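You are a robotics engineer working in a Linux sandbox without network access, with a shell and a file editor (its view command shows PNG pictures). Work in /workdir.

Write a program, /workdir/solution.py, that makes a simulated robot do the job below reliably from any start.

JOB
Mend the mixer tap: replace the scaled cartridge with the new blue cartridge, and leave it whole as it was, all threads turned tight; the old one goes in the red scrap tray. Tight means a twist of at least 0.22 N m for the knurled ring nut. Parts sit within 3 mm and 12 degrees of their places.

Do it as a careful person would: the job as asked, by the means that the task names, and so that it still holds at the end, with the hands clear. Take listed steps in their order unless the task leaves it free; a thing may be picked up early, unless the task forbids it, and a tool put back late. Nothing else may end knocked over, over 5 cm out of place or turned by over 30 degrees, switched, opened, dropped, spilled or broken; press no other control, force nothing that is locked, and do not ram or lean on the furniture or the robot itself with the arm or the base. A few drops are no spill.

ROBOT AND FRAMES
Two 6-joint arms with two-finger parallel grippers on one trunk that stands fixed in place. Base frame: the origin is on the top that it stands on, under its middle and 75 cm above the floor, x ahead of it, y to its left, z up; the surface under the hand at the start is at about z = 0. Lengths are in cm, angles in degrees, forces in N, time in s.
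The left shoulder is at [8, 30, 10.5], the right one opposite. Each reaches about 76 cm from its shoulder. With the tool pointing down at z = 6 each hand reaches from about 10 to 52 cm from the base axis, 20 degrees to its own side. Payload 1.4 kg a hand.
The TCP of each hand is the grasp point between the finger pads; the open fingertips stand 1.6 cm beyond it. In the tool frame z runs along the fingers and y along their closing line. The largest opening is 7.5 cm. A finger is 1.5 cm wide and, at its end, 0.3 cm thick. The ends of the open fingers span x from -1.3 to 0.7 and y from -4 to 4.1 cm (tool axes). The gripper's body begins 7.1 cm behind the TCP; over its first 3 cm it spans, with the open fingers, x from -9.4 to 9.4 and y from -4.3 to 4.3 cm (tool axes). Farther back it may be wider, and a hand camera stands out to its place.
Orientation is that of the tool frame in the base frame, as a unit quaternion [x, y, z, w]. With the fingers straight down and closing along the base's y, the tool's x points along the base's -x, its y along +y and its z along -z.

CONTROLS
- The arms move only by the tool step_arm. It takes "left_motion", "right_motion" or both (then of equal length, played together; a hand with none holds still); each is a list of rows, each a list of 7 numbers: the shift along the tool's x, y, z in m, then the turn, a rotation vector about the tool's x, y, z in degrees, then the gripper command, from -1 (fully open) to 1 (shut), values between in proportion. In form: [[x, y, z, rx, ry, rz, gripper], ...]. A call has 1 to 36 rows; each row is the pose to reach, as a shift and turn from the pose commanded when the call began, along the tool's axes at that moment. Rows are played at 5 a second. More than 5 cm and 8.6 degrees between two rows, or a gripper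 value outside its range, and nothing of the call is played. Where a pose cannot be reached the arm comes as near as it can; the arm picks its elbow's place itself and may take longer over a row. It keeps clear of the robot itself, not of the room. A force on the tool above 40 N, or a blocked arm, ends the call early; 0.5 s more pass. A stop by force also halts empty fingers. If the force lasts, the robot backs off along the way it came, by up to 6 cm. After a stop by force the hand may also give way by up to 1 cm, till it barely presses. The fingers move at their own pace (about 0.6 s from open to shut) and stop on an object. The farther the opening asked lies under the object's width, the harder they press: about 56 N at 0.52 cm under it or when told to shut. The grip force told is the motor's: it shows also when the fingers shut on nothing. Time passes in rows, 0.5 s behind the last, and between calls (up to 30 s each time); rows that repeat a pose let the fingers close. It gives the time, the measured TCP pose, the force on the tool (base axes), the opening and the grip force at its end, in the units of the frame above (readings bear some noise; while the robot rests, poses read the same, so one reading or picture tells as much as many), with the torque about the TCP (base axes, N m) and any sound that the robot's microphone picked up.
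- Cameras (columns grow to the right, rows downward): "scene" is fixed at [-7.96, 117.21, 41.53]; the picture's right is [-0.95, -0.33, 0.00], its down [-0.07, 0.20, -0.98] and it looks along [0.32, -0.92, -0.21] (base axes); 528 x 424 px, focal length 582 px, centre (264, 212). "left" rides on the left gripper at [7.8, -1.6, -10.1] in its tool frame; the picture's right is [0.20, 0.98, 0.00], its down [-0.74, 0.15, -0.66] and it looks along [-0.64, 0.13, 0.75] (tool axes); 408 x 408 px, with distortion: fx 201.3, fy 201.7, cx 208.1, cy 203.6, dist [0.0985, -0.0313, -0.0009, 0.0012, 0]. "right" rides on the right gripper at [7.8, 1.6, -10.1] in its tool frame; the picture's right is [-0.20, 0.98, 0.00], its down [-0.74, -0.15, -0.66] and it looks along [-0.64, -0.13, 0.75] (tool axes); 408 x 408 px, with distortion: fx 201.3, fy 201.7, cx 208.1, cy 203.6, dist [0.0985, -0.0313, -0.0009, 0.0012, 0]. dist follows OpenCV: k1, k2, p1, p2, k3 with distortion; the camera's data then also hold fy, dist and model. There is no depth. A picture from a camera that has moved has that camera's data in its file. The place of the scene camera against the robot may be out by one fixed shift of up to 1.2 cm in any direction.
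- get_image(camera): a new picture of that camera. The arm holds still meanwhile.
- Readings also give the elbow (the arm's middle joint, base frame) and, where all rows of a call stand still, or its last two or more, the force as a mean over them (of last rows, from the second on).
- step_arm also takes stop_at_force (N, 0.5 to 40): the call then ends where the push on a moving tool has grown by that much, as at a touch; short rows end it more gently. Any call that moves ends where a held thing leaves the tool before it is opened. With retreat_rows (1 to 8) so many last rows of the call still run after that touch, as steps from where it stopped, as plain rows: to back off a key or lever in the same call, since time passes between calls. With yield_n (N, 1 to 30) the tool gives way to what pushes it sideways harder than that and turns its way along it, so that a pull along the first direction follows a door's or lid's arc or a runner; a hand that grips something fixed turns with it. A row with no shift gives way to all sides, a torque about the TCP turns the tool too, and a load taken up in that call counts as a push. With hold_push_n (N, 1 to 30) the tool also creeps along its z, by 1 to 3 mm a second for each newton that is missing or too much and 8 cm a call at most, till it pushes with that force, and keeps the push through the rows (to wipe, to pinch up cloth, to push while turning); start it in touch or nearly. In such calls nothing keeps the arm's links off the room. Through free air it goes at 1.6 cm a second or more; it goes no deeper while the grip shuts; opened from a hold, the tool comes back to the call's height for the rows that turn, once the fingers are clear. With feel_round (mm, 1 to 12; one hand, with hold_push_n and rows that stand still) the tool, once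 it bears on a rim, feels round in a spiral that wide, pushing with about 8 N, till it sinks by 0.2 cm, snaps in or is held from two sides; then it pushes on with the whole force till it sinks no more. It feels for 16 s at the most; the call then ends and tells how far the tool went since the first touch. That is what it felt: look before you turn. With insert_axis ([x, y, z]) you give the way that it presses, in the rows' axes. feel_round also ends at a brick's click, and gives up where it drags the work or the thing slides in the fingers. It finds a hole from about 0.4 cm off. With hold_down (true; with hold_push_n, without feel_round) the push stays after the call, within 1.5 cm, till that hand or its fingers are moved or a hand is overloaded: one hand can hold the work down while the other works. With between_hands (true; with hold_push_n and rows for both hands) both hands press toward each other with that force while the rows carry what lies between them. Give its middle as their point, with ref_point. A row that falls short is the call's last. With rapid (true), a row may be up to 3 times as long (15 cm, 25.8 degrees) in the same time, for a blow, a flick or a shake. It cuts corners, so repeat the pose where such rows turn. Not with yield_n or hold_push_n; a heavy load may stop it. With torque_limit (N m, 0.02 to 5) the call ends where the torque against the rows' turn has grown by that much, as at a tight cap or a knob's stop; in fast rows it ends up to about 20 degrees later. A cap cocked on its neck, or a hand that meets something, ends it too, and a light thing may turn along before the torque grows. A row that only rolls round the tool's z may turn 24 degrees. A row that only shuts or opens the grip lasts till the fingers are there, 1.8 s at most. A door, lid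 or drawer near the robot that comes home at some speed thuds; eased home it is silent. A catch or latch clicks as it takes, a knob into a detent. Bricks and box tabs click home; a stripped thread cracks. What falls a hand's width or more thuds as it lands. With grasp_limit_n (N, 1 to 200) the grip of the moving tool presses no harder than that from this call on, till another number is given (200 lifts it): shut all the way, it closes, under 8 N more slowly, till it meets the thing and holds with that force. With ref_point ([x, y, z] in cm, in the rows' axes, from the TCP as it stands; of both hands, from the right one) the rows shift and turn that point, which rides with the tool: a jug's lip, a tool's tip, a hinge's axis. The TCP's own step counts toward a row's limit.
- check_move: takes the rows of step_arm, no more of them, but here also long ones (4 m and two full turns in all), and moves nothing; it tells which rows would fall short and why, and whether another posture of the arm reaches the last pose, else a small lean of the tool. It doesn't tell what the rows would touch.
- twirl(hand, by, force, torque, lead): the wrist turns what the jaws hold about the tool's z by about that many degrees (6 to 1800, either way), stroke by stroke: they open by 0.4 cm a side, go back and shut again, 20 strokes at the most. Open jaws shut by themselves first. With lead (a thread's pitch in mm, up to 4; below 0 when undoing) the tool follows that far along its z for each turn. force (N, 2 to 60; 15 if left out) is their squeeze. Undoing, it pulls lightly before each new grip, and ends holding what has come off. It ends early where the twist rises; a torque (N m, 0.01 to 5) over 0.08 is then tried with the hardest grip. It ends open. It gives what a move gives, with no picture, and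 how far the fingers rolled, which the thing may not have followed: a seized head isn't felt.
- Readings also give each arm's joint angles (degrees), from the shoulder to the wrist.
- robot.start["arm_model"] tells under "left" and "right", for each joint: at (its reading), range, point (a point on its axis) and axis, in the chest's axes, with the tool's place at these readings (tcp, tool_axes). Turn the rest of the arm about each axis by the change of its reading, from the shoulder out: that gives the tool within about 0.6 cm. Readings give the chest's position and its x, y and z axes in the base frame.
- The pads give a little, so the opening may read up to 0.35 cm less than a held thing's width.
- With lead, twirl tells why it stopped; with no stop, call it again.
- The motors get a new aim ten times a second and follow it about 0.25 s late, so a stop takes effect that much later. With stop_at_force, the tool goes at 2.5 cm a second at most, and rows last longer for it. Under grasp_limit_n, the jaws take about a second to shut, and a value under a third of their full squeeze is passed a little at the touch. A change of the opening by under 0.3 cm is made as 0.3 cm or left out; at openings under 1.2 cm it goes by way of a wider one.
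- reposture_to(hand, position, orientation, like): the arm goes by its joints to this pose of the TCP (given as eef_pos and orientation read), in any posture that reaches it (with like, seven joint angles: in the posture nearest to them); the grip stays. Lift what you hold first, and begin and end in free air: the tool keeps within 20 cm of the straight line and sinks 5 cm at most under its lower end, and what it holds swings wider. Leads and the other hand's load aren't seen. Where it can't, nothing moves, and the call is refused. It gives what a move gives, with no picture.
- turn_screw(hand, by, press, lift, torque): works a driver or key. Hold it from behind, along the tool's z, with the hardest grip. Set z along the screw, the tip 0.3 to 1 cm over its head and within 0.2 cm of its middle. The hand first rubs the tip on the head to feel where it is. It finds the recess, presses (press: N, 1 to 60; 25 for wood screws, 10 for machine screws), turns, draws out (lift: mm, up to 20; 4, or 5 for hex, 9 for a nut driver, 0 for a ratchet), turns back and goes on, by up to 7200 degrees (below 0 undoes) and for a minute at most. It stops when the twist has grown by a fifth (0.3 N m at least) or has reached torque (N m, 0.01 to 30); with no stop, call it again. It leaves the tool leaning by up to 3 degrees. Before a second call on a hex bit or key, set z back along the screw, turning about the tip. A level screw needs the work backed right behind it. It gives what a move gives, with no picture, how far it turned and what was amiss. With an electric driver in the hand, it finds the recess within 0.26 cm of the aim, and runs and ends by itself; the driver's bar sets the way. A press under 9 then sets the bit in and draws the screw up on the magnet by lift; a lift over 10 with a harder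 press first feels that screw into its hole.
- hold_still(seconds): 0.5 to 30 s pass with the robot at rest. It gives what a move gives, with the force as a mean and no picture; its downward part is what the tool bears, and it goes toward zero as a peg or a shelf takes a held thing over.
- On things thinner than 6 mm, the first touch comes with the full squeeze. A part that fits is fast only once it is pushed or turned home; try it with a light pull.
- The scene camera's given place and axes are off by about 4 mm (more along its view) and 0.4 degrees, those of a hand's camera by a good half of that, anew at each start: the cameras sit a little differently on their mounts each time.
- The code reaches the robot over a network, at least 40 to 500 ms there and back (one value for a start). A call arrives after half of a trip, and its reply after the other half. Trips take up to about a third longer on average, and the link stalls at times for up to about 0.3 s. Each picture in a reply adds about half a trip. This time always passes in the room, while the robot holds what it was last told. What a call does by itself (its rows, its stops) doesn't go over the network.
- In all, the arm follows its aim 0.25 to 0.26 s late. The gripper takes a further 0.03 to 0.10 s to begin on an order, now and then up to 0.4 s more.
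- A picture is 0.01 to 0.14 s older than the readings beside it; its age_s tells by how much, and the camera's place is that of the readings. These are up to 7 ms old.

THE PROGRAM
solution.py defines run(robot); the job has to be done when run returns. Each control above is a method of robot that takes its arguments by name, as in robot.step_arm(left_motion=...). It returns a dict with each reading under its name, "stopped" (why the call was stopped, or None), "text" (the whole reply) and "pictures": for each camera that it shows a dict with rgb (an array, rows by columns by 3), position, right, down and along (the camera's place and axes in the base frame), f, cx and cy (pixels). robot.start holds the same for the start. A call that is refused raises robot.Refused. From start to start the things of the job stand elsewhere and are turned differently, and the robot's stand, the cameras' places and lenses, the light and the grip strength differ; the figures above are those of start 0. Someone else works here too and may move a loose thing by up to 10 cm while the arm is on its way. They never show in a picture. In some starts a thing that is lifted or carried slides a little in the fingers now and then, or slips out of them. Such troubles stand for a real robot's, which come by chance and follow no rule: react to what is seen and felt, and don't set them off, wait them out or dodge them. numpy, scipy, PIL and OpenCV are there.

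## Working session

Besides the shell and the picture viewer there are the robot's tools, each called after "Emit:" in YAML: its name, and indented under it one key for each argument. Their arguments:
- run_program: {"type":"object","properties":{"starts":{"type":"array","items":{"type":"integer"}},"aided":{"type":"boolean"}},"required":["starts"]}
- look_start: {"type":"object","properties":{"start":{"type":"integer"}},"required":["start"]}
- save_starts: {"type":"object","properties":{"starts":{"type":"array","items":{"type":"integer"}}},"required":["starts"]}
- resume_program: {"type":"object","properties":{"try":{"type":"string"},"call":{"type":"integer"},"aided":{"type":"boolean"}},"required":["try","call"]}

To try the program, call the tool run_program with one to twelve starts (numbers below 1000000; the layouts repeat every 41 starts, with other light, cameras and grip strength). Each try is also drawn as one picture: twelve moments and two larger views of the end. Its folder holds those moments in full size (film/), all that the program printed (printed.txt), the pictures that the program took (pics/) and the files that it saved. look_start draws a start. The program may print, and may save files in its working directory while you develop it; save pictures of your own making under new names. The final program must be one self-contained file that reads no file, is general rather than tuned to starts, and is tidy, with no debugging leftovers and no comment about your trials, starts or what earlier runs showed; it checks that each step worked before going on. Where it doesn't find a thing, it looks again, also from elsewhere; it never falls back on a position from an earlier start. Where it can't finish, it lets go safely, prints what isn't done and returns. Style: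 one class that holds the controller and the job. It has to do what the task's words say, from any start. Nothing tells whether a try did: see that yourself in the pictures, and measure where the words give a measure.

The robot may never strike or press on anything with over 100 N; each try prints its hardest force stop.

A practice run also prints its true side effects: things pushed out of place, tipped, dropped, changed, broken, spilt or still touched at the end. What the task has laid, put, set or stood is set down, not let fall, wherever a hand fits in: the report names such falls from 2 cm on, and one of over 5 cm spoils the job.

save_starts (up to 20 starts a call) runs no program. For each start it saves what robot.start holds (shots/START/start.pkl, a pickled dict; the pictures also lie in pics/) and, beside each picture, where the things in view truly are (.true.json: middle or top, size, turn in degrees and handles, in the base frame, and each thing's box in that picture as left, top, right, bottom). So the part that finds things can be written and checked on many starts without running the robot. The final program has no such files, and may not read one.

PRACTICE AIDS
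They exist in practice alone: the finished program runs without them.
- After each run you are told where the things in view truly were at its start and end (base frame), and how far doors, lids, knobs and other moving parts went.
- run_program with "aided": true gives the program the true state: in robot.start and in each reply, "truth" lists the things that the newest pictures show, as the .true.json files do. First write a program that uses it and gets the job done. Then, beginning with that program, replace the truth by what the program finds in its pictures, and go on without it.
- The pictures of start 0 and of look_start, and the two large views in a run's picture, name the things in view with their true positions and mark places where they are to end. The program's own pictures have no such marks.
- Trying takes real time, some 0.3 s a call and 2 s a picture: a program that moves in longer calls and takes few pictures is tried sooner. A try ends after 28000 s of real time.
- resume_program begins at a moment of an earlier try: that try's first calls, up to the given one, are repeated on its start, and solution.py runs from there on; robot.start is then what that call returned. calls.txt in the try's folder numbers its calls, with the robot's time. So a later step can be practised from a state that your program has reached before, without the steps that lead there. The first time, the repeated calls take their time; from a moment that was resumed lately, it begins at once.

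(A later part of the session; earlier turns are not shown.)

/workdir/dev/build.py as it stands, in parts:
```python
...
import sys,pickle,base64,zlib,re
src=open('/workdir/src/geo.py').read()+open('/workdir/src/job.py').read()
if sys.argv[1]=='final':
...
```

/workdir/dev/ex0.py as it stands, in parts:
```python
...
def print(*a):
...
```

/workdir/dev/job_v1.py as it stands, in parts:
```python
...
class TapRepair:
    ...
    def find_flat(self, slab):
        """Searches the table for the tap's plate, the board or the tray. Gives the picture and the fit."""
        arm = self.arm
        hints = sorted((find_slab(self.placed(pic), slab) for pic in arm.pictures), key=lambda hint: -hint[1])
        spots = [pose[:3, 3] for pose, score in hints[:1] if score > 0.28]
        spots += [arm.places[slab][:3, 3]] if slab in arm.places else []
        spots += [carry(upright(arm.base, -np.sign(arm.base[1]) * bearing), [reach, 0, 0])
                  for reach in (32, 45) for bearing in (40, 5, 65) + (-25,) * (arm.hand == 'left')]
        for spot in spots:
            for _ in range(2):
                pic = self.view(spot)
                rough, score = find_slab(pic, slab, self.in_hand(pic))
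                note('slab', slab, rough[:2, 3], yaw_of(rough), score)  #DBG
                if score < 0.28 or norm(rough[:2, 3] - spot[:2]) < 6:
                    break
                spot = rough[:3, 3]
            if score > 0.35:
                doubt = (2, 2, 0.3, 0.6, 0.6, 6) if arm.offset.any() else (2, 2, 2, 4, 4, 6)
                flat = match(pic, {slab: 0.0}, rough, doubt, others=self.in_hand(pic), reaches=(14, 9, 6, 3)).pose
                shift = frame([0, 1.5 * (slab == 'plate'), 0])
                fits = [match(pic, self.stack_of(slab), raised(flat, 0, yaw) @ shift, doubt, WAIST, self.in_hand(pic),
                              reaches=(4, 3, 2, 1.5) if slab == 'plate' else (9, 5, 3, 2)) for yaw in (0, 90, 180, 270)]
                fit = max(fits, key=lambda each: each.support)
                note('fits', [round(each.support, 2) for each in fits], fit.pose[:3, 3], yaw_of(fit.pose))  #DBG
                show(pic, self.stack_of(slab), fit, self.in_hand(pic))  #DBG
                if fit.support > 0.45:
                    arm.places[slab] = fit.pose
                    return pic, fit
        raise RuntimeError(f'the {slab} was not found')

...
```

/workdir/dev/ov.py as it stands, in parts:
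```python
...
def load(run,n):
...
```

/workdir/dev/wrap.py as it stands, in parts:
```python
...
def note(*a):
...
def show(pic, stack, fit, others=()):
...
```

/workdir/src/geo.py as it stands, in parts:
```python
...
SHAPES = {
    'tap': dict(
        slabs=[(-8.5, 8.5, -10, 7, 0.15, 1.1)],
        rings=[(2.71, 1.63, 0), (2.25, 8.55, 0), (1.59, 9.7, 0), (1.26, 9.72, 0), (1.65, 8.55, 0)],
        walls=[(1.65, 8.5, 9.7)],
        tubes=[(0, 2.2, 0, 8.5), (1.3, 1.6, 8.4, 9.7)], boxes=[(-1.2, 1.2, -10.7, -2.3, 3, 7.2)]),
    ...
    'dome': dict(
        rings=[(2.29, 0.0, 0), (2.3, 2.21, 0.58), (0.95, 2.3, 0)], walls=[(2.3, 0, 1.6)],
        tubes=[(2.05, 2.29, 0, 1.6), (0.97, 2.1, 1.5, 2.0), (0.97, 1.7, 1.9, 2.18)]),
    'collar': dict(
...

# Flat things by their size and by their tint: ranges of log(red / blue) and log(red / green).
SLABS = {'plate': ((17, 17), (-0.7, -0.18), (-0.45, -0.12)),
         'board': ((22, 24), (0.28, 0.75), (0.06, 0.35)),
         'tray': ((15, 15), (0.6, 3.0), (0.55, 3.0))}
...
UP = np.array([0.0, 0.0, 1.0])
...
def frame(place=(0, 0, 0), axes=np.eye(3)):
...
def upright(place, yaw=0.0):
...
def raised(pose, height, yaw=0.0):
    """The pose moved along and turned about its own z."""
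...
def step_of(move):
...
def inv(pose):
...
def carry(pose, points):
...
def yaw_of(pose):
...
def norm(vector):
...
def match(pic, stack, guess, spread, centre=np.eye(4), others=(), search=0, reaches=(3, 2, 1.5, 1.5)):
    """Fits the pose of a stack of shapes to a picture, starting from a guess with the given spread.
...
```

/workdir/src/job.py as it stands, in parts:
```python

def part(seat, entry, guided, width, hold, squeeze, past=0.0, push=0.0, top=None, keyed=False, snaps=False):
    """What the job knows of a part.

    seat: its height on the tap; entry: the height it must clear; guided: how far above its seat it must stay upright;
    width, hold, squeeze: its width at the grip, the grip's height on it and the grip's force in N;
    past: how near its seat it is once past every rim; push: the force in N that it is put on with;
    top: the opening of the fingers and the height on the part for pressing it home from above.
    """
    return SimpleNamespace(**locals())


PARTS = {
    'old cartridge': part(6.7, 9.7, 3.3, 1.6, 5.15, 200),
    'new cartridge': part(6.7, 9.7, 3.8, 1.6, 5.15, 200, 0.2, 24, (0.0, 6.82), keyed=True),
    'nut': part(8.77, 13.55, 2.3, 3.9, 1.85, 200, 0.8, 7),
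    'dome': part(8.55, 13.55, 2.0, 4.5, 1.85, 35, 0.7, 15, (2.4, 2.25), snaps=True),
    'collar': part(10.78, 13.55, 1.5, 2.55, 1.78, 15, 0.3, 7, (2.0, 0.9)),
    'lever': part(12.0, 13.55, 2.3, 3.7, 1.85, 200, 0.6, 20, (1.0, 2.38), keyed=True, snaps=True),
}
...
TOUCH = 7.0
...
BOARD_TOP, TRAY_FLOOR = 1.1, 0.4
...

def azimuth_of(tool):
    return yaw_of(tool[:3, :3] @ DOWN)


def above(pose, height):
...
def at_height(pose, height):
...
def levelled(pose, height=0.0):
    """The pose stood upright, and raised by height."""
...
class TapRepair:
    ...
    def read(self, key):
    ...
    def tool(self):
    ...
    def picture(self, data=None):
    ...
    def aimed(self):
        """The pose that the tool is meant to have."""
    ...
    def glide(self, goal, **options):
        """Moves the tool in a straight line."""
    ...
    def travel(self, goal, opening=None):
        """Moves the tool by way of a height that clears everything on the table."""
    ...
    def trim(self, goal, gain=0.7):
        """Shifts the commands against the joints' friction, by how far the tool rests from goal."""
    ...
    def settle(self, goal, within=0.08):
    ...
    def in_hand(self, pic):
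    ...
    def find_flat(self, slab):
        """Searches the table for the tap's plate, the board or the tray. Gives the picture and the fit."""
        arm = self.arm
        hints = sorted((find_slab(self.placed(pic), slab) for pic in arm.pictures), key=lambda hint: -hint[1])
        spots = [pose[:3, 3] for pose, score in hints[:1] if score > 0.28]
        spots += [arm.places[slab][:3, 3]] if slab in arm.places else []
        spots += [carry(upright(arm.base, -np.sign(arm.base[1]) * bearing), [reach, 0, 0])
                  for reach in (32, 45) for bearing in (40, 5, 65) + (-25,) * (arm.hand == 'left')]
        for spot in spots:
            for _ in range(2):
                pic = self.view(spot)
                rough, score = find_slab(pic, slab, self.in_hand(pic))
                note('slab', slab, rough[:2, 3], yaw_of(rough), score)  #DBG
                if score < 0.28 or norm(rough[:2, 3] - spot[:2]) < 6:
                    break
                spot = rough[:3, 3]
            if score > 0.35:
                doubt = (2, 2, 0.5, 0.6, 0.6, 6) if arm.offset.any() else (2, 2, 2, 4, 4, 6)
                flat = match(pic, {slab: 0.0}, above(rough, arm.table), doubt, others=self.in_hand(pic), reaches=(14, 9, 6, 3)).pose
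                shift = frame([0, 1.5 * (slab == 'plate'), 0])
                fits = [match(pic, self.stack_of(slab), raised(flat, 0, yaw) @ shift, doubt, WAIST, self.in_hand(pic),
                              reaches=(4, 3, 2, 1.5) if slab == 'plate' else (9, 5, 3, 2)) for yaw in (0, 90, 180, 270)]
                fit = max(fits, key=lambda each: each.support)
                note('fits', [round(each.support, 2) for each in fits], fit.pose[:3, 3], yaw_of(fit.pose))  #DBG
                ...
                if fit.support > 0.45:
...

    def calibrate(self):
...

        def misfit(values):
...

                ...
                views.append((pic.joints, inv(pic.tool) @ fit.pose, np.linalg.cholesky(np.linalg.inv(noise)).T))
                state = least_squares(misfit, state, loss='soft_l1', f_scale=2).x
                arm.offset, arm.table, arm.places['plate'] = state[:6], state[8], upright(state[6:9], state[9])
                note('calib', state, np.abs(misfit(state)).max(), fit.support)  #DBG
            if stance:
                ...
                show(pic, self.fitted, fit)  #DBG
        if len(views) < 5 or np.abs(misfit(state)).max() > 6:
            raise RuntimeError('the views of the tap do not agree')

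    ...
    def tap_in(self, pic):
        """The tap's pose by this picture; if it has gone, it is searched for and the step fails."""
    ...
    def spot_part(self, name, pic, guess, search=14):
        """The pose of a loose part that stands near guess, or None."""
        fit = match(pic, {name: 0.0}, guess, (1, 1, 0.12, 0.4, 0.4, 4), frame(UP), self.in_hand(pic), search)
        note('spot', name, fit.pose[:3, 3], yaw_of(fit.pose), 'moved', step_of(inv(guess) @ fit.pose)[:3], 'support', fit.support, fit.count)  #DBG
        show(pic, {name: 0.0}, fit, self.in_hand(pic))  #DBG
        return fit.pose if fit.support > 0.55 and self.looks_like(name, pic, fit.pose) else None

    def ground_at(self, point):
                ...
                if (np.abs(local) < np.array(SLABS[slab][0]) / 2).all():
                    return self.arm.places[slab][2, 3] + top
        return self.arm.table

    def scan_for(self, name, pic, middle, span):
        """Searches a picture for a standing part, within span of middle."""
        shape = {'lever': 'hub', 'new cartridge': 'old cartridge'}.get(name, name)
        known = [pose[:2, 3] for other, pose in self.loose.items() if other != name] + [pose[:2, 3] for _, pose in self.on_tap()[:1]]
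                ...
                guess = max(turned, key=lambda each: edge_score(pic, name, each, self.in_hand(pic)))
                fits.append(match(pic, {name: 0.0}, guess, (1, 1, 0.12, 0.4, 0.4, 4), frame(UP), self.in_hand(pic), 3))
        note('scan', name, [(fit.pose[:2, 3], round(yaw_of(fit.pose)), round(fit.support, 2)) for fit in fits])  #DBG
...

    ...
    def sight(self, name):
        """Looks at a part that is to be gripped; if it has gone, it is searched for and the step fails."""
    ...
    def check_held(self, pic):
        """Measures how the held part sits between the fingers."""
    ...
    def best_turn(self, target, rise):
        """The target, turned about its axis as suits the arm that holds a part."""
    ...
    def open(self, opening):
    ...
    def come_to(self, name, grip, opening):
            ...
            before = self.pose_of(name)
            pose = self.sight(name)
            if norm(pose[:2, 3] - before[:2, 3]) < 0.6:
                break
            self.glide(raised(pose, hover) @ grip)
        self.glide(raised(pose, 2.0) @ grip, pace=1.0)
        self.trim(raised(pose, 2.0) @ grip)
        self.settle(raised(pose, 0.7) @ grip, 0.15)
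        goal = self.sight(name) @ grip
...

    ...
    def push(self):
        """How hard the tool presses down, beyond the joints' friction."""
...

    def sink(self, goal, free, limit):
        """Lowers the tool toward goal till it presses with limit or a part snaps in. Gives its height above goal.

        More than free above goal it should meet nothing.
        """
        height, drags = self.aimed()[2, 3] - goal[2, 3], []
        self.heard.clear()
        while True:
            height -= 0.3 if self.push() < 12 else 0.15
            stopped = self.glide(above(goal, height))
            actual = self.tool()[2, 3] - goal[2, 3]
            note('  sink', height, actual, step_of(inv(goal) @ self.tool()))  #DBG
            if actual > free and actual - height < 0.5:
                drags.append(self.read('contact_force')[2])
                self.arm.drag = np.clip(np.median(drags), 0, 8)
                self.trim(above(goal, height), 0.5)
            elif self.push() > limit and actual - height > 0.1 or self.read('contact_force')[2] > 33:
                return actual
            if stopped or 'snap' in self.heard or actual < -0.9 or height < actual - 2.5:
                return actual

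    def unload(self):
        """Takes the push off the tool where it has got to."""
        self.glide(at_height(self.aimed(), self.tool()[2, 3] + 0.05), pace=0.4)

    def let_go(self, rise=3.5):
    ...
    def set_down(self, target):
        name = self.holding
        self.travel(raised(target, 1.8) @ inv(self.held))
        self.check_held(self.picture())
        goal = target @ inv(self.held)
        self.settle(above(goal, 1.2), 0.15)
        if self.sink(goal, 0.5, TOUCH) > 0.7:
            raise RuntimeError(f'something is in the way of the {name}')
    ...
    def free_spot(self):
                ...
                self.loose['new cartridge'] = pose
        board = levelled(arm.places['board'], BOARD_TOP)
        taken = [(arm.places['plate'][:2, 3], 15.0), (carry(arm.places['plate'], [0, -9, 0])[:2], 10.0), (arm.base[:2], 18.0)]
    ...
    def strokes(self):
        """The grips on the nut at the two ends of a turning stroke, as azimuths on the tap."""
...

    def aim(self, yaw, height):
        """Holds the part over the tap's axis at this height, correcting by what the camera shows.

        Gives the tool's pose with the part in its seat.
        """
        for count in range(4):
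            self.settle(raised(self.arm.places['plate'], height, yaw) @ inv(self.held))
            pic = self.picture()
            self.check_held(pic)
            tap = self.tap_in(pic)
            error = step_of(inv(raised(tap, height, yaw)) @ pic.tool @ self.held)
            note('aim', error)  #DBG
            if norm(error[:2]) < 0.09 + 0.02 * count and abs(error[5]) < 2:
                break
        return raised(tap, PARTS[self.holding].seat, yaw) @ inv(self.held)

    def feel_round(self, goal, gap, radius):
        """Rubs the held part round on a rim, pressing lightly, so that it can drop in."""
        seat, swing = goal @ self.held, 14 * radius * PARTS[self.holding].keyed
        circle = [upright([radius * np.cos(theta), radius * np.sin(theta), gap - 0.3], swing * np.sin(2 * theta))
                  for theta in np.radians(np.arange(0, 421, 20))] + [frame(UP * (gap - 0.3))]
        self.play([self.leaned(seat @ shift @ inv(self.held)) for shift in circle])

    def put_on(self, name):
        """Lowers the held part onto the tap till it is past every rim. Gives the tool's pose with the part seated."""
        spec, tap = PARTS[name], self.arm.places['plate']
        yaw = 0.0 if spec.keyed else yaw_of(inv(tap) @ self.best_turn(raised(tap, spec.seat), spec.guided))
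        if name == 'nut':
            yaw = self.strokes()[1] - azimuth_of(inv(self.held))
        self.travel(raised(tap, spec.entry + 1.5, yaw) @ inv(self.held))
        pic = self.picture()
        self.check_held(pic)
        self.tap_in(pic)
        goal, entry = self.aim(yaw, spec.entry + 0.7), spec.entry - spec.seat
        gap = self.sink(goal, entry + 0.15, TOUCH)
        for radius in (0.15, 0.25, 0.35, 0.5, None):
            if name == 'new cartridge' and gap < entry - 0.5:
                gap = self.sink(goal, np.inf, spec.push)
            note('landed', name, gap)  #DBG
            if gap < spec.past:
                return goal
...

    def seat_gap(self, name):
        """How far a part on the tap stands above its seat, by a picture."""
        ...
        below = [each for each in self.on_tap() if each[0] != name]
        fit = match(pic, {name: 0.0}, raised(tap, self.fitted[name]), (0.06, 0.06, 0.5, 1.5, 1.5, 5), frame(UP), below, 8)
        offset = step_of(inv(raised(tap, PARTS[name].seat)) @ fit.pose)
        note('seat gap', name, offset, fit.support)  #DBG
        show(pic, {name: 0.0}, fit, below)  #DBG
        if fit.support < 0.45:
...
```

```bash
cd /workdir && grep -n "feel_round\|hold_push" dev/*.py | head; grep -l "feel_round=" runs/*/*.py 2>/dev/null; ls runs/016_start0 | grep -v fit | head -30; python3 dev/lg.py 017_start5 'aim \[-0.01 -0.01 -0.02' 'TROUBLE' -v | cut -c1-200;  python3 dev/lg.py 017_start3 'aim \[-0.08  0.07 -0.05' 'TROUBLE' -v | cut -c1-200; python3 dev/lg.py 017_start1 'sink 1.82 1.82' 'TROUBLE' -v | cut -c1-200
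```

```text
allstates.pkl
calls.txt
film
film.png
log.txt
pics
printed.txt
solution.py
aim [-0.01 -0.01 -0.02 -0.21 0.3 -0.24]
#343 t547.2 n2 l [24.75 7.02 15.56] err [-0.11 0.13 0.07] [0.7 0.3 -0.2] F [0.9, 0.0, 2.4] T [0.04, 0.05, 0.06] w 1.55 59.20
sink 3.42 3.49 [-0.1 0.05 -3.49 -0.37 0.61 0.26]
#344 t548.3 n2 l [24.75 7.02 15.26] err [-0.05 0.06 -0.04] [0.6 0.3 -0.2] F [2.4, -2.8, 2.3] T [0.03, 0.03, 0.03] w 1.55 59.40
sink 3.12 3.08 [-0.16 0.03 -3.08 -0.26 0.58 0.26]
#345 t549.4 n2 l [24.75 7.02 14.96] err [-0.06 0.2 0.01] [0.7 0.4 -0.1] F [3.6, -4.4, 3.1] T [0.0, 0.04, 0.0] w 1.55 59.10
sink 2.82 2.83 [-0.05 0.13 -2.83 -0.35 0.73 0.12]
#346 t550.5 n2 l [24.75 7.02 14.66] err [-0.12 0.22 0.22] [0.4 0. -0.2] F [2.9, -3.5, 9.9] T [0.04, 0.06, 0.02] w 1.55 58.90
sink 2.52 2.74 [0.02 0.12 -2.75 -0.26 0.22 0.25]
landed new cartridge 2.74
#347 t556.0 n24 l [24.76 7.02 14.59] err [-0.17 0.18 0.27] [0.5 0.1 0.3] F [2.7, -2.5, 13.0] T [0.06, 0.05, 0.04] w 1.55 59.00
#348 t557.0 n2 l [24.75 7.02 14.29] err [-0.14 0.27 0.54] [0.1 -0.2 0.2] F [1.7, -0.9, 19.9] T [0.06, 0.08, 0.04] w 1.55 59.10
sink 2.14 2.68 [0.08 0.14 -2.69 -0.23 -0.04 -0.22]
landed new cartridge 2.68
#349 t562.5 n24 l [24.76 7.02 14.53] err [-0.2 0.24 0.33] [0.1 0.1 0.4] F [0.7, 0.1, 9.3] T [0.09, 0.04, 0.05] w 1.55 58.40
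#350 t563.6 n2 l [24.75 7.02 14.23] err [-0.24 0.24 0.58] [0.1 -0. 0.2] F [2.7, -2.8, 19.9] T [0.09, 0.06, 0.04] w 1.55 58.60
sink 2.08 2.66 [0.14 0.05 -2.68 -0.09 0.03 -0.23]
landed new cartridge 2.66
#351 t569.1 n24 l [24.76 7.02 14.51] err [-0.27 0.2 0.39] [0.3 0.3 0.5] F [3.3, -1.8, 12.4] T [0.05, 0.09, 0.05] w 1.55 58.60
#352 t570.2 n2 l [24.75 7.02 14.21] err [-0.26 0.25 0.61] [-0. 0. 0.1] F [2.0, -2.1, 21.5] T [0.12, 0.05, 0.02] w 1.55 59.10
sink 2.06 2.67 [0.16 0.05 -2.69 0.03 0. -0.12]
landed new cartridge 2.67
#353 t575.7 n24 l [24.76 7.02 14.52] err [-0.25 0.19 0.35] [0.4 0.7 0.7] F [2.7, -1.9, 12.5] T [0.04, 0.06, 0.04] w 1.55 58.80
#354 t576.8 n2 l [24.75 7.02 14.22] err [-0.29 0.22 0.61] [0.1 0.5 0.5] F [3.9, -1.5, 19.4] T [0.12, 0.04, -0.01] w 1.55 59.10
sink 2.07 2.68 [0.16 0.01 -2.7 0.15 0.44 -0.48]
landed new cartridge 2.68
TROUBLE the new cartridge does not go on refit
aim [-0.08 0.07 -0.05 -0.97 0.16 0.18]
#683 t980.2 n2 l [21.06 -1.11 16.68] err [-0.06 0.26 -0.14] [0.8 0.5 -0.1] F [2.7, -6.5, 2.4] T [0.02, 0.07, 0.02] w 3.69 58.90
sink 1.95 1.80 [-0.05 0.23 -1.81 -0.59 0.71 0.12]
#684 t981.2 n2 l [21.06 -1.11 16.38] err [-0.07 0.22 -0.07] [0.5 0.2 0.] F [3.3, -5.7, 3.2] T [0.04, 0.06, 0.0] w 3.69 59.20
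sink 1.65 1.58 [-0.03 0.18 -1.59 -0.44 0.32 0.02]
#685 t982.1 n2 l [21.06 -1.11 16.08] err [-0.06 0.25 0.16] [0.1 -0. 0.] F [2.9, -4.2, 7.6] T [-0.01, 0.0, 0.01] w 3.69 59.00
sink 1.35 1.51 [-0.02 0.21 -1.52 -0.15 0.03 0.02]
#686 t983.1 n2 l [21.06 -1.11 15.78] err [-0.07 0.26 0.41] [-0.1 -0.1 -0.] F [2.3, -3.6, 11.0] T [-0.04, 0.03, 0.02] w 3.69 59.30
sink 1.05 1.46 [-0. 0.22 -1.47 0.05 -0.13 0.01]
landed lever 1.46
#687 t988.5 n24 l [21.06 -1.11 15.89] err [-0.02 0.27 0.31] [-0. -0.2 0.2] F [1.1, -3.5, 10.3] T [0.05, 0.0, 0.07] w 3.69 58.90
#688 t989.5 n2 l [21.06 -1.11 15.59] err [0.01 0.27 0.55] [-0.1 -0.3 0.1] F [0.9, -2.9, 14.1] T [0.03, 0.01, 0.06] w 3.69 59.20
sink 0.86 1.41 [-0.07 0.26 -1.41 0. -0.36 -0.1]
landed lever 1.41
#689 t994.9 n24 l [21.06 -1.11 15.84] err [-0.01 0.25 0.35] [-0. -0.3 0.3] F [1.4, -3.3, 10.1] T [0.02, 0.0, 0.06] w 3.69 58.40
#690 t995.8 n2 l [21.06 -1.11 15.54] err [-0.02 0.26 0.59] [-0.3 -0.5 0.2] F [1.1, -1.5, 16.2] T [0.03, -0.04, 0.06] w 3.69 59.00
sink 0.81 1.39 [-0.04 0.24 -1.4 0.06 -0.6 -0.21]
landed lever 1.39
#691 t1001.2 n24 l [21.06 -1.11 15.83] err [-0. 0.29 0.36] [0.2 -0.1 0.5] F [1.8, -3.4, 11.1] T [0.04, 0.0, 0.07] w 3.69 58.50
#692 t1002.2 n2 l [21.06 -1.11 15.53] err [-0.04 0.28 0.6] [-0.1 -0.3 0.3] F [2.6, -2.6, 14.3] T [-0.02, -0.02, 0.08] w 3.69 59.30
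sink 0.79 1.40 [-0.02 0.25 -1.4 -0.02 -0.35 -0.34]
landed lever 1.40
#693 t1007.6 n24 l [21.06 -1.11 15.83] err [-0. 0.28 0.36] [-0. -0.4 0.5] F [3.3, -3.9, 10.8] T [0.0, 0.0, 0.06] w 3.69 58.40
#694 t1008.5 n2 l [21.06 -1.11 15.53] err [-0.04 0.26 0.6] [-0.4 -0.6 0.2] F [1.6, -2.5, 15.3] T [-0.03, 0.0, 0.06] w 3.69 59.10
sink 0.80 1.39 [-0.02 0.23 -1.4 0.15 -0.74 -0.21]
landed lever 1.39
TROUBLE the lever does not go on refit
sink 1.82 1.82 [0.17 -0.07 -1.82 -0.16 0.61 0.01]
#553 t814.5 n2 l [34.09 12.62 12.7] err [-0.15 0.08 0.22] [0.4 0.3 -0.] F [5.0, -2.8, 8.0] T [0.02, 0.05, 0.02] w 4.54 33.00
sink 1.52 1.74 [0.18 -0.02 -1.74 -0.18 0.5 0.01]
#554 t815.6 n2 l [34.09 12.62 12.4] err [-0.2 0.01 0.42] [0.1 -0. -0.] F [4.3, -1.7, 12.9] T [-0.08, 0.07, -0.02] w 4.52 33.10
sink 1.22 1.64 [0.18 -0.11 -1.64 -0.07 0. 0.02]
landed dome 1.64
#555 t821.0 n24 l [34.09 12.62 12.52] err [-0.19 0.09 0.3] [-0.1 0. 0.1] F [4.0, -3.4, 11.7] T [-0.09, 0.1, 0.0] w 4.52 32.90
#556 t822.1 n2 l [34.09 12.62 12.22] err [-0.18 0.12 0.51] [-0.2 -0.1 0.1] F [4.0, -2.8, 14.2] T [-0.1, 0.14, 0.02] w 4.52 33.40
sink 1.04 1.55 [0.22 -0.01 -1.55 0.14 -0.17 -0.09]
landed dome 1.55
#557 t827.6 n24 l [34.09 12.62 12.43] err [-0.16 0.05 0.35] [0.2 0.2 0.1] F [4.3, -2.6, 10.3] T [-0.06, 0.08, 0.01] w 4.52 32.90
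#558 t828.6 n2 l [34.09 12.62 12.13] err [-0.18 0.05 0.54] [0.1 -0. 0.1] F [3.7, -2.6, 14.1] T [-0.06, 0.16, -0.03] w 4.52 32.90
sink 0.95 1.49 [0.19 -0.07 -1.49 -0.07 0. -0.09]
landed dome 1.49
#559 t834.1 n24 l [34.09 12.62 12.37] err [-0.15 0.01 0.26] [0.1 -0.3 0.1] F [4.6, -2.8, 11.1] T [-0.01, 0.08, -0.03] w 4.52 32.60
#560 t835.2 n2 l [34.09 12.62 12.07] err [-0.13 0.02 0.48] [-0.3 -0.3 0.1] F [0.2, -0.5, 12.1] T [-0.01, 0.06, -0.03] w 4.52 32.50
sink 0.89 1.37 [0.13 -0.07 -1.37 0.08 -0.39 -0.08]
landed dome 1.37
#561 t840.6 n24 l [34.09 12.62 12.25] err [-0.05 -0.09 0.21] [0.1 -0.4 0.4] F [5.0, -4.8, 8.7] T [0.13, 0.09, 0.01] w 4.52 32.70
#562 t841.7 n2 l [34.09 12.62 11.95] err [-0.07 -0.11 0.46] [-0.2 -0.7 0.3] F [4.0, -3.8, 11.2] T [0.07, 0.2, 0.01] w 4.52 32.50
sink 0.77 1.23 [0.01 -0.14 -1.23 -0.13 -0.69 -0.32]
landed dome 1.23
TROUBLE the dome does not go on refit
```

```bash
cd /workdir && cat > dev/t2.py <<'E'
import sys,glob
sys.path.insert(0,'/workdir/dev')
from ov import *
import geo
np.set_printoptions(suppress=True,precision=2,linewidth=250)
fs=[f for f in sorted(glob.glob('runs/01[67]*/fit*_dom.pkl'))]
G={'parked':[],'held':[],'seat':[],'stack':[]}
for f in fs:
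    run=f.split('/')[1]; n=int(f.split('fit')[-1][:3]); pic,d=load(run,n)
    k='stack' if len(d['stack'])>1 else 'held' if d['holding']=='dome' else 'parked' if d['fit']['pose'][2,3]<4 else 'seat'
    G[k].append((run,n,pic,d))
base=dict(geo.SHAPES['dome'])
for label,sh in [('old',base)]+[(f'h{h} hole{ho} base{b}',dict(base,rings=[(2.29,0,0)]*b+[(2.3,h,0),(2.3,2.21,0.58),(ho,2.3,0)],walls=base['walls']*b)) for h in (1.7,1.8) for ho in (0.93,) for b in (1,0)]:
    geo.SHAPES['dome']=sh; print(label)
    for k,D in G.items():
        sp={'parked':(1,1,0.12,0.4,0.4,4),'held':(0.12,0.05,0.12,0.6,1.5,2),'seat':(0.06,0.06,0.5,1.5,1.5,5),'stack':(0.6,0.6,0.2,0.2,0.2,2)}[k]
        S=[match(pic,d['stack'],d['fit']['pose'],sp,frame(UP*(10 if k=='stack' else 1)),d['others'],6) for _,_,pic,d in D]
        dd=np.array([(inv(pic.tool)@s.pose-inv(pic.tool)@d['fit']['pose'])[:3,3] for s,(_,_,pic,d) in zip(S,D)])
        print('  ',k,len(D),np.sort([s.support for s in S])[:10],np.mean([s.support for s in S]).round(2),dd.mean(0),dd.std(0))
E
python3 dev/t2.py; python3 dev/lg.py 017_start3 '===== 5' '===== 7' | grep -v '^truth' | cut -c1-200
```

```text
old
   parked 17 [0.51 0.52 0.54 0.54 0.56 0.57 0.59 0.59 0.59 0.63] 0.63 [-0.02  0.    0.04] [0.02 0.   0.03]
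   held 21 [0.69 0.82 0.82 0.82 0.83 0.84 0.85 0.85 0.87 0.87] 0.86 [ 0. -0. -0.] [0.01 0.01 0.01]
   seat 4 [0.59 0.6  0.78 0.81] 0.7 [-0.   -0.   -0.01] [0.01 0.   0.01]
   stack 26 [0.67 0.68 0.69 0.7  0.71 0.71 0.72 0.73 0.74 0.74] 0.74 [-0.  0. -0.] [0. 0. 0.]
h1.7 hole0.93 base1
   parked 17 [0.6  0.61 0.63 0.63 0.64 0.64 0.65 0.67 0.7  0.7 ] 0.68 [-0.06  0.    0.06] [0.06 0.01 0.07]
   held 21 [0.61 0.65 0.65 0.69 0.69 0.7  0.7  0.71 0.71 0.71] 0.72 [ 0.01 -0.01 -0.03] [0.01 0.01 0.01]
   seat 4 [0.67 0.7  0.73 0.83] 0.73 [ 0.01 -0.01 -0.04] [0.01 0.01 0.02]
   stack 26 [0.63 0.64 0.68 0.7  0.7  0.71 0.72 0.72 0.73 0.75] 0.75 [ 0.01 -0.   -0.01] [0.01 0.   0.01]
h1.7 hole0.93 base0
   parked 17 [0.69 0.7  0.7  0.71 0.73 0.74 0.76 0.76 0.78 0.8 ] 0.78 [-0.07  0.    0.05] [0.06 0.01 0.07]
   held 21 [0.59 0.63 0.64 0.65 0.65 0.65 0.67 0.67 0.67 0.68] 0.69 [ 0.01 -0.01 -0.03] [0.01 0.02 0.01]
   seat 4 [0.83 0.84 0.87 0.89] 0.86 [ 0.02 -0.01 -0.06] [0.01 0.01 0.02]
   stack 26 [0.67 0.69 0.73 0.73 0.73 0.74 0.75 0.76 0.77 0.78] 0.8 [ 0.01 -0.   -0.01] [0.01 0.   0.01]
h1.8 hole0.93 base1
   parked 17 [0.63 0.64 0.66 0.66 0.67 0.67 0.68 0.69 0.69 0.7 ] 0.7 [-0.05  0.    0.08] [0.04 0.01 0.05]
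   held 21 [0.73 0.73 0.73 0.74 0.77 0.77 0.78 0.78 0.79 0.79] 0.79 [ 0.01 -0.01 -0.03] [0.01 0.02 0.02]
   seat 4 [0.74 0.8  0.82 0.85] 0.8 [ 0.02 -0.01  0.01] [0.01 0.01 0.03]
   stack 26 [0.63 0.65 0.66 0.7  0.71 0.71 0.72 0.72 0.72 0.72] 0.75 [ 0.01 -0.   -0.01] [0.01 0.   0.01]
h1.8 hole0.93 base0
   parked 17 [0.74 0.75 0.76 0.77 0.78 0.81 0.81 0.81 0.83 0.83] 0.82 [-0.05 -0.    0.08] [0.04 0.01 0.05]
   held 21 [0.71 0.73 0.73 0.75 0.75 0.76 0.78 0.78 0.8  0.8 ] 0.8 [ 0.01 -0.02 -0.03] [0.02 0.02 0.01]
   seat 4 [0.82 0.84 0.89 0.89] 0.86 [ 0.03 -0.01 -0.01] [0.01 0.01 0.02]
   stack 26 [0.65 0.69 0.71 0.73 0.73 0.74 0.74 0.76 0.76 0.76] 0.79 [ 0.01 -0.   -0.01] [0.01 0.   0.01]
===== 5 choose_scrap_hand [] call 289 cpu 11.84
scrap costs {'right': np.float64(3.45055024060469), 'left': inf}
slab plate [20.25 -1.] -105.00 0.39
slab plate [20.25 -0.25] -105.00 0.63
fits [0.58, 0.41, 0.38, 0.43] [22. -0.18 -0.52] -103.47 <57>
calib [0. -0.15 -0.13 -1.58 0.41 -0.17 22.95 1. 0.02 -103.45] 0.40 0.58 <58>
calib [0.04 0.72 -3.08 1.66 2.35 4.54 23.03 -0.72 0.75 -108.44] 7.73 0.79 <59>
calib [0.05 1.18 -4.23 2.54 2.44 4.97 22.97 -0.85 1.02 -108.84] 7.89 0.83 <60>
calib [0.04 0.7 -3.61 2.35 2.15 4.2 22.75 -0.87 1. -107.97] 7.10 0.73 <61>
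calib [0.03 0.53 -3.24 2.31 1.85 3.5 22.54 -0.96 0.99 -107.15] 8.06 0.82 <62>
calib [0.03 0.9 -3.6 2.39 1.91 3.59 22.65 -0.88 0.9 -107.26] 8.58 0.78 <63>
calib [0.03 0.83 -3.56 2.37 1.79 3.15 22.6 -0.86 0.93 -106.87] 8.47 0.78
TROUBLE the views of the tap do not agree choose_scrap_hand
scrap costs {'right': np.float64(3.490332806115652), 'left': inf}
slab plate [21.75 -0.25] -108.00 0.60
fits [0.79, 0.39, 0.36, 0.42] [22.49 -0.87 0.93] -106.76 <64>
calib [-0.02 -0.12 -0.12 -0.23 0.82 -0.12 22.28 -0.45 -0.02 -103.41] 0.20 0.79 <65>
calib [0.03 -0.39 -0.32 0.24 3.1 7.05 22.96 -1.28 0.17 -111.06] 1.76 0.79 <66>
calib [0.02 -0.35 -0.82 0.7 2.68 5.72 22.79 -1.27 0.37 -109.68] 1.43 0.84 <67>
calib [0.01 -0.48 -0.75 0.73 2.22 4.2 22.59 -1.2 0.41 -108.03] 2.94 0.74 <68>
calib [0. -0.27 -0.95 0.84 1.95 3.45 22.49 -1.14 0.43 -107.16] 2.48 0.75 <69>
calib [0. -0.21 -1.01 0.92 1.95 3.4 22.49 -1.17 0.39 -107.13] 6.60 0.78 <70>
calib [0. 0.14 -1.5 1.02 1.84 3.03 22.54 -1. 0.44 -106.79] 6.91 0.74
TROUBLE the views of the tap do not agree choose_scrap_hand
scrap costs {'right': np.float64(3.49696357836783), 'left': inf}
slab plate [21. -0.25] -108.00 0.60
fits [0.81, 0.37, 0.33, 0.45] [22.54 -0.92 0.4] -106.72 <71>
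calib [-0.03 -0.13 -0.13 -0.14 0.67 -0.09 22.19 -0.47 -0.02 -103.42] 0.17 0.81 <72>
calib [0.03 -0.11 -0.52 0.22 2.97 6.44 22.96 -1.14 0.15 -110.44] 1.61 0.78 <73>
calib [0.02 -0.24 -1.1 0.94 2.62 5.39 22.75 -1.28 0.45 -109.31] 1.35 0.84 <74>
calib [0.01 -0.39 -0.76 0.74 2.2 4.15 22.58 -1.19 0.39 -107.95] 4.33 0.76 <75>
calib [-0. -0.15 -1.05 0.93 1.75 2.94 22.4 -1.11 0.43 -106.6] 3.51 0.75 <76>
calib [-0. -0.06 -1.02 0.88 1.57 2.51 22.37 -1.04 0.37 -106.19] 4.54 0.70 <77>
calib [0. 0.06 -1.23 0.9 1.7 3.2 22.45 -1. 0.4 -106.93] 3.99 0.74
===== 6 scrap [] call 338 cpu 25.41
slab tray [33.75 -32.5] -123.00 0.77
fits [0.95, 0.95, 0.95, 0.95] [33.18 -32.18 -0.04] -122.52 <78>
GRASP old cartridge [0.1 -0.03 5.14 4.32 -0.57 164.95]
track plate [0.03 -0.02 0.01 0.04 -0.28 -0.02] support 0.76 413 <79>
track plate [-0.19 -0.13 0.11 0.2 -0.15 0.18] support 0.78 393 <80>
held old cartridge [0.01 0. 0.07 0.47 -0.79 -0.32] support 0.74 105 <81>
track plate [0.11 0.03 0.09 -0.03 -0.07 0.09] support 0.79 261 <82>
slab tray [33.75 -32.5] -123.00 0.76
fits [0.94, 0.94, 0.94, 0.94] [33.24 -32.19 -0.01] -122.36 <83>
held old cartridge [-0.18 -0.03 -0.09 0.48 -1.4 -0.03] support 0.61 96 <84>
sink 0.90 0.98 f1.5 | 0.60 0.64 f2.1 | 0.30 0.25 f1.6 | -0.00 -0.00 f5.8 | -0.30 -0.04 f10.1
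spot old cartridge [32.7 -32. 0.79] -167.89 moved [0.33 -0.22 0.02] support 0.73 149 <85>
===== 7 refit ['new cartridge'] call 367 cpu 28.19
```

```bash
cd /workdir && cp src/job.py dev/job_v2.py && cp src/geo.py dev/geo_v2.py && python3 - <<'E'
import re
g=open('src/geo.py').read()
g=g.replace("""        rings=[(2.29, 0.0, 0), (2.3, 2.21, 0.58), (0.95, 2.3, 0)], walls=[(2.3, 0, 1.6)],
""","""        rings=[(2.29, 0.0, 0), (2.3, 2.21, 0.58), (0.95, 2.3, 0)], walls=[(2.3, 0, 1.6)],
""")
g=g.replace("""

# Flat things by their size""","""
# The dome's wall mirrors what it stands on: its lower edge fades, and the rim of its shoulder shows instead.
SHAPES['standing dome'] = dict(SHAPES['dome'], rings=[(2.3, 1.8, 0), (2.3, 2.21, 0.58), (0.93, 2.3, 0)], walls=[])

# Flat things by their size""")
open('src/geo.py','w').write(g)
s=open('src/job.py').read()
def rep(a,b,n=1):
    global s
    assert s.count(a)==n,(a,s.count(a))
    s=s.replace(a,b)
rep("def part(seat, entry, guided, width","def part(seat, entry, rim, guided, width")
rep("""    seat: its height on the tap; entry: the height it must clear; guided: how far above its seat it must stay upright;
""","""    seat: its height on the tap; entry: the height it must clear; rim: how far above its seat the close fit begins;
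    guided: how far above its seat it must stay upright;
""")
rep("part(6.7, 9.7, 3.3,","part(6.7, 9.7, 3.0, 3.3,")
rep("part(6.7, 9.7, 3.8,","part(6.7, 9.7, 3.0, 3.8,")
rep("part(8.77, 13.55, 2.3, 3.9, 1.85, 200, 0.8, 7)","part(8.77, 13.55, 2.3, 2.3, 3.9, 1.85, 200, 0.85, 7)")
rep("part(8.55, 13.55, 2.0,","part(8.55, 13.55, 1.65, 2.0,")
rep("part(10.78, 13.55, 1.5, 2.55, 1.78,","part(10.78, 13.55, 1.3, 1.5, 2.55, 1.88,")
rep("part(12.0, 13.55, 2.3,","part(12.0, 13.55, 1.55, 2.3,")
rep('''def azimuth_of(tool):''','''def standing(name):
    """The stack of shapes that a part shows when it stands on something."""
    return {'standing dome' if name == 'dome' else name: 0.0}


def azimuth_of(tool):''')
rep("""                doubt = (2, 2, 0.5, 0.6, 0.6, 6) if arm.offset.any() else (2, 2, 2, 4, 4, 6)
""","""                doubt = (2, 2, 0.3, 0.6, 0.6, 6) if arm.offset.any() else (2, 2, 2, 4, 4, 6)
""")
rep("loss='soft_l1', f_scale=2","loss='cauchy', f_scale=3")
rep("np.abs(misfit(state)).max() > 6","np.percentile(np.abs(misfit(state)), 85) > 4")
rep("note('calib', state, np.abs(misfit(state)).max(), fit.support)","note('calib', state, np.percentile(np.abs(misfit(state)), [85, 100]), fit.support)")
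rep("""        fit = match(pic, {name: 0.0}, guess, (1, 1, 0.12, 0.4, 0.4, 4), frame(UP), self.in_hand(pic), search)
""","""        fit = match(pic, standing(name), guess, (1, 1, 0.12, 0.4, 0.4, 4), frame(UP), self.in_hand(pic), search)
""")
rep("""        show(pic, {name: 0.0}, fit, self.in_hand(pic))  #DBG
        return fit.pose if fit.support > 0.55""","""        show(pic, standing(name), fit, self.in_hand(pic))  #DBG
        return fit.pose if fit.support > 0.52""")
rep("return self.arm.places[slab][2, 3] + top","return self.arm.table + top")
rep("{'lever': 'hub', 'new cartridge': 'old cartridge'}.get(name, name)","{'lever': 'hub', 'new cartridge': 'old cartridge', 'dome': 'standing dome'}.get(name, name)")
rep("fits.append(match(pic, {name: 0.0}, guess,","fits.append(match(pic, standing(name), guess,")
rep("board = levelled(arm.places['board'], BOARD_TOP)","board = at_height(levelled(arm.places['board']), arm.table + BOARD_TOP)")
a=s.index("    def sink(self"); b=s.index("    def unload")
s=s[:a]+'''    def sink(self, goal, free, limit):
        """Lowers the tool toward goal till it presses with limit or a part snaps in. Gives its height above goal.

        More than free above goal it should meet nothing; there it is steered onto the line that leads down to goal.
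        """
        height, step, drags = self.aimed()[2, 3] - goal[2, 3], 0.3, []
        self.heard.clear()
        while True:
            height -= step
            stopped = self.glide(above(goal, height))
            *aside, actual = (self.tool() - goal)[:3, 3]
            step = 0.3 if self.push() < 12 else 0.15
            note('  sink', height, actual, np.array(aside))  #DBG
            if actual > free and actual - height < 0.5:
                drags.append(self.read('contact_force')[2])
                self.arm.drag = np.clip(np.median(drags), 0, 8)
                self.trim(above(goal, height), 0.7)
                if actual < free + 0.45 and norm(aside) > 0.08 and len(drags) < 9:
                    step = 0.06
            elif self.push() > limit and actual - height > 0.1 or self.read('contact_force')[2] > 33:
                return actual
            if stopped or 'snap' in self.heard or actual < -0.9 or height < actual - 2.5:
                return actual

'''+s[b:]
a=s.index("    def aim(self"); b=s.index("    def seat_gap")
s=s[:a]+'''    def aim(self, yaw, height):
        """Holds the part over the tap's axis at this height and looks at both. Gives the pose of its seat."""
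        for _ in range(4):
            self.settle(raised(self.arm.places['plate'], height, yaw) @ inv(self.held), 0.15)
            pic = self.picture()
            self.check_held(pic)
            tap = self.tap_in(pic)
            error = step_of(inv(raised(tap, height, yaw)) @ pic.tool @ self.held)
            note('aim', error)  #DBG
            if norm(error[:2]) < 0.25 and abs(error[5]) < 2:
                break
        return raised(tap, PARTS[self.holding].seat, yaw)

    def put_on(self, name):
        """Lowers the held part onto the tap till it is past every rim. Gives the tool's pose with the part seated.

        Where the part lands on a rim, it is lifted and tried again a little aside, along a spiral.
        """
        spec, tap = PARTS[name], self.arm.places['plate']
        yaw = 0.0 if spec.keyed else yaw_of(inv(tap) @ self.best_turn(raised(tap, spec.seat), spec.guided))
        if name == 'nut':
            yaw = self.strokes()[1] - azimuth_of(inv(self.held))
        self.travel(raised(tap, spec.entry + 1.9, yaw) @ inv(self.held))
        pic = self.picture()
        self.check_held(pic)
        self.tap_in(pic)
        for count in range(12):
            seat = self.aim(yaw, spec.seat + spec.rim + 1.6)
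            aside = carry(upright([0, 0, 0], 137.5 * count), [0.08 * np.sqrt(count), 0, 0])
            goal = seat @ frame(aside) @ inv(self.held)
            gap = self.sink(goal, spec.rim + 0.25, TOUCH)
            if name == 'new cartridge' and gap < spec.rim - 0.5:
                gap = self.sink(goal, np.inf, spec.push)
            note('landed', name, gap, aside)  #DBG
            if gap < spec.past:
                return goal
            if name == 'new cartridge' and gap < 1.2:
                yaw = -yaw + 4 * (yaw <= 0)
        raise RuntimeError(f'the {name} does not go on')

'''+s[b:]
rep("""        fit = match(pic, {name: 0.0}, raised(tap, self.fitted[name]), (0.06, 0.06, 0.5, 1.5, 1.5, 5), frame(UP), below, 8)
""","""        fit = max((match(pic, standing(name), raised(tap, self.fitted[name] + gap), (0.06, 0.06, 0.3, 1.5, 1.5, 5), frame(UP), below)
                   for gap in (0.0, 0.3, 0.6, 1.0, 1.5)), key=lambda each: each.support)
""")
rep("show(pic, {name: 0.0}, fit, below)","show(pic, standing(name), fit, below)")
open('src/job.py','w').write(s)
E
grep -n "fitted\b" src/job.py | head -5; python3 dev/build.py dev && echo ok
```

```text
64:        self.fitted = {'tap': 0.0}
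65:        self.fitted.update((name, PARTS[name].seat) for name in ('old cartridge', 'nut', 'dome', 'collar', 'lever'))
260:        return [] if tap is None else [(name, raised(tap, height)) for name, height in self.fitted.items()]
263:        return self.fitted if slab == 'plate' else {slab: 0.0}
318:                fit = match(pic, self.fitted, arm.places['plate'], (1, 1, 1, 2, 2, 4), WAIST, search=22,
ok
```

```bash
cd /workdir && python3 - <<'E'
s=open('src/job.py').read()
def rep(a,b,n=1):
    global s
    assert s.count(a)==n,(a,s.count(a))
    s=s.replace(a,b)
rep("""        self.travel(raised(target, 1.8) @ inv(self.held))
        self.check_held(self.picture())
        goal = target @ inv(self.held)
        self.settle(above(goal, 1.2), 0.15)
""","""        self.travel(raised(target, 2.6) @ inv(self.held))
        self.check_held(self.picture())
        goal = target @ inv(self.held)
        self.settle(above(goal, 1.5), 0.2)
""")
rep("""        self.sight(name)
        del self.loose[name]
        if self.arm.hand == 'right':
""","""        self.sight(name)
        self.find_flat('tray')
        if np.abs((inv(self.arm.places['tray']) @ self.loose[name])[:2, 3]).max() > 6.5:
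            raise RuntimeError(f'the {name} is not in the tray')
        del self.loose[name]
        if self.arm.hand == 'right':
""")
open('src/job.py','w').write(s)
E
python3 dev/build.py dev
```

```text
(no output)
```

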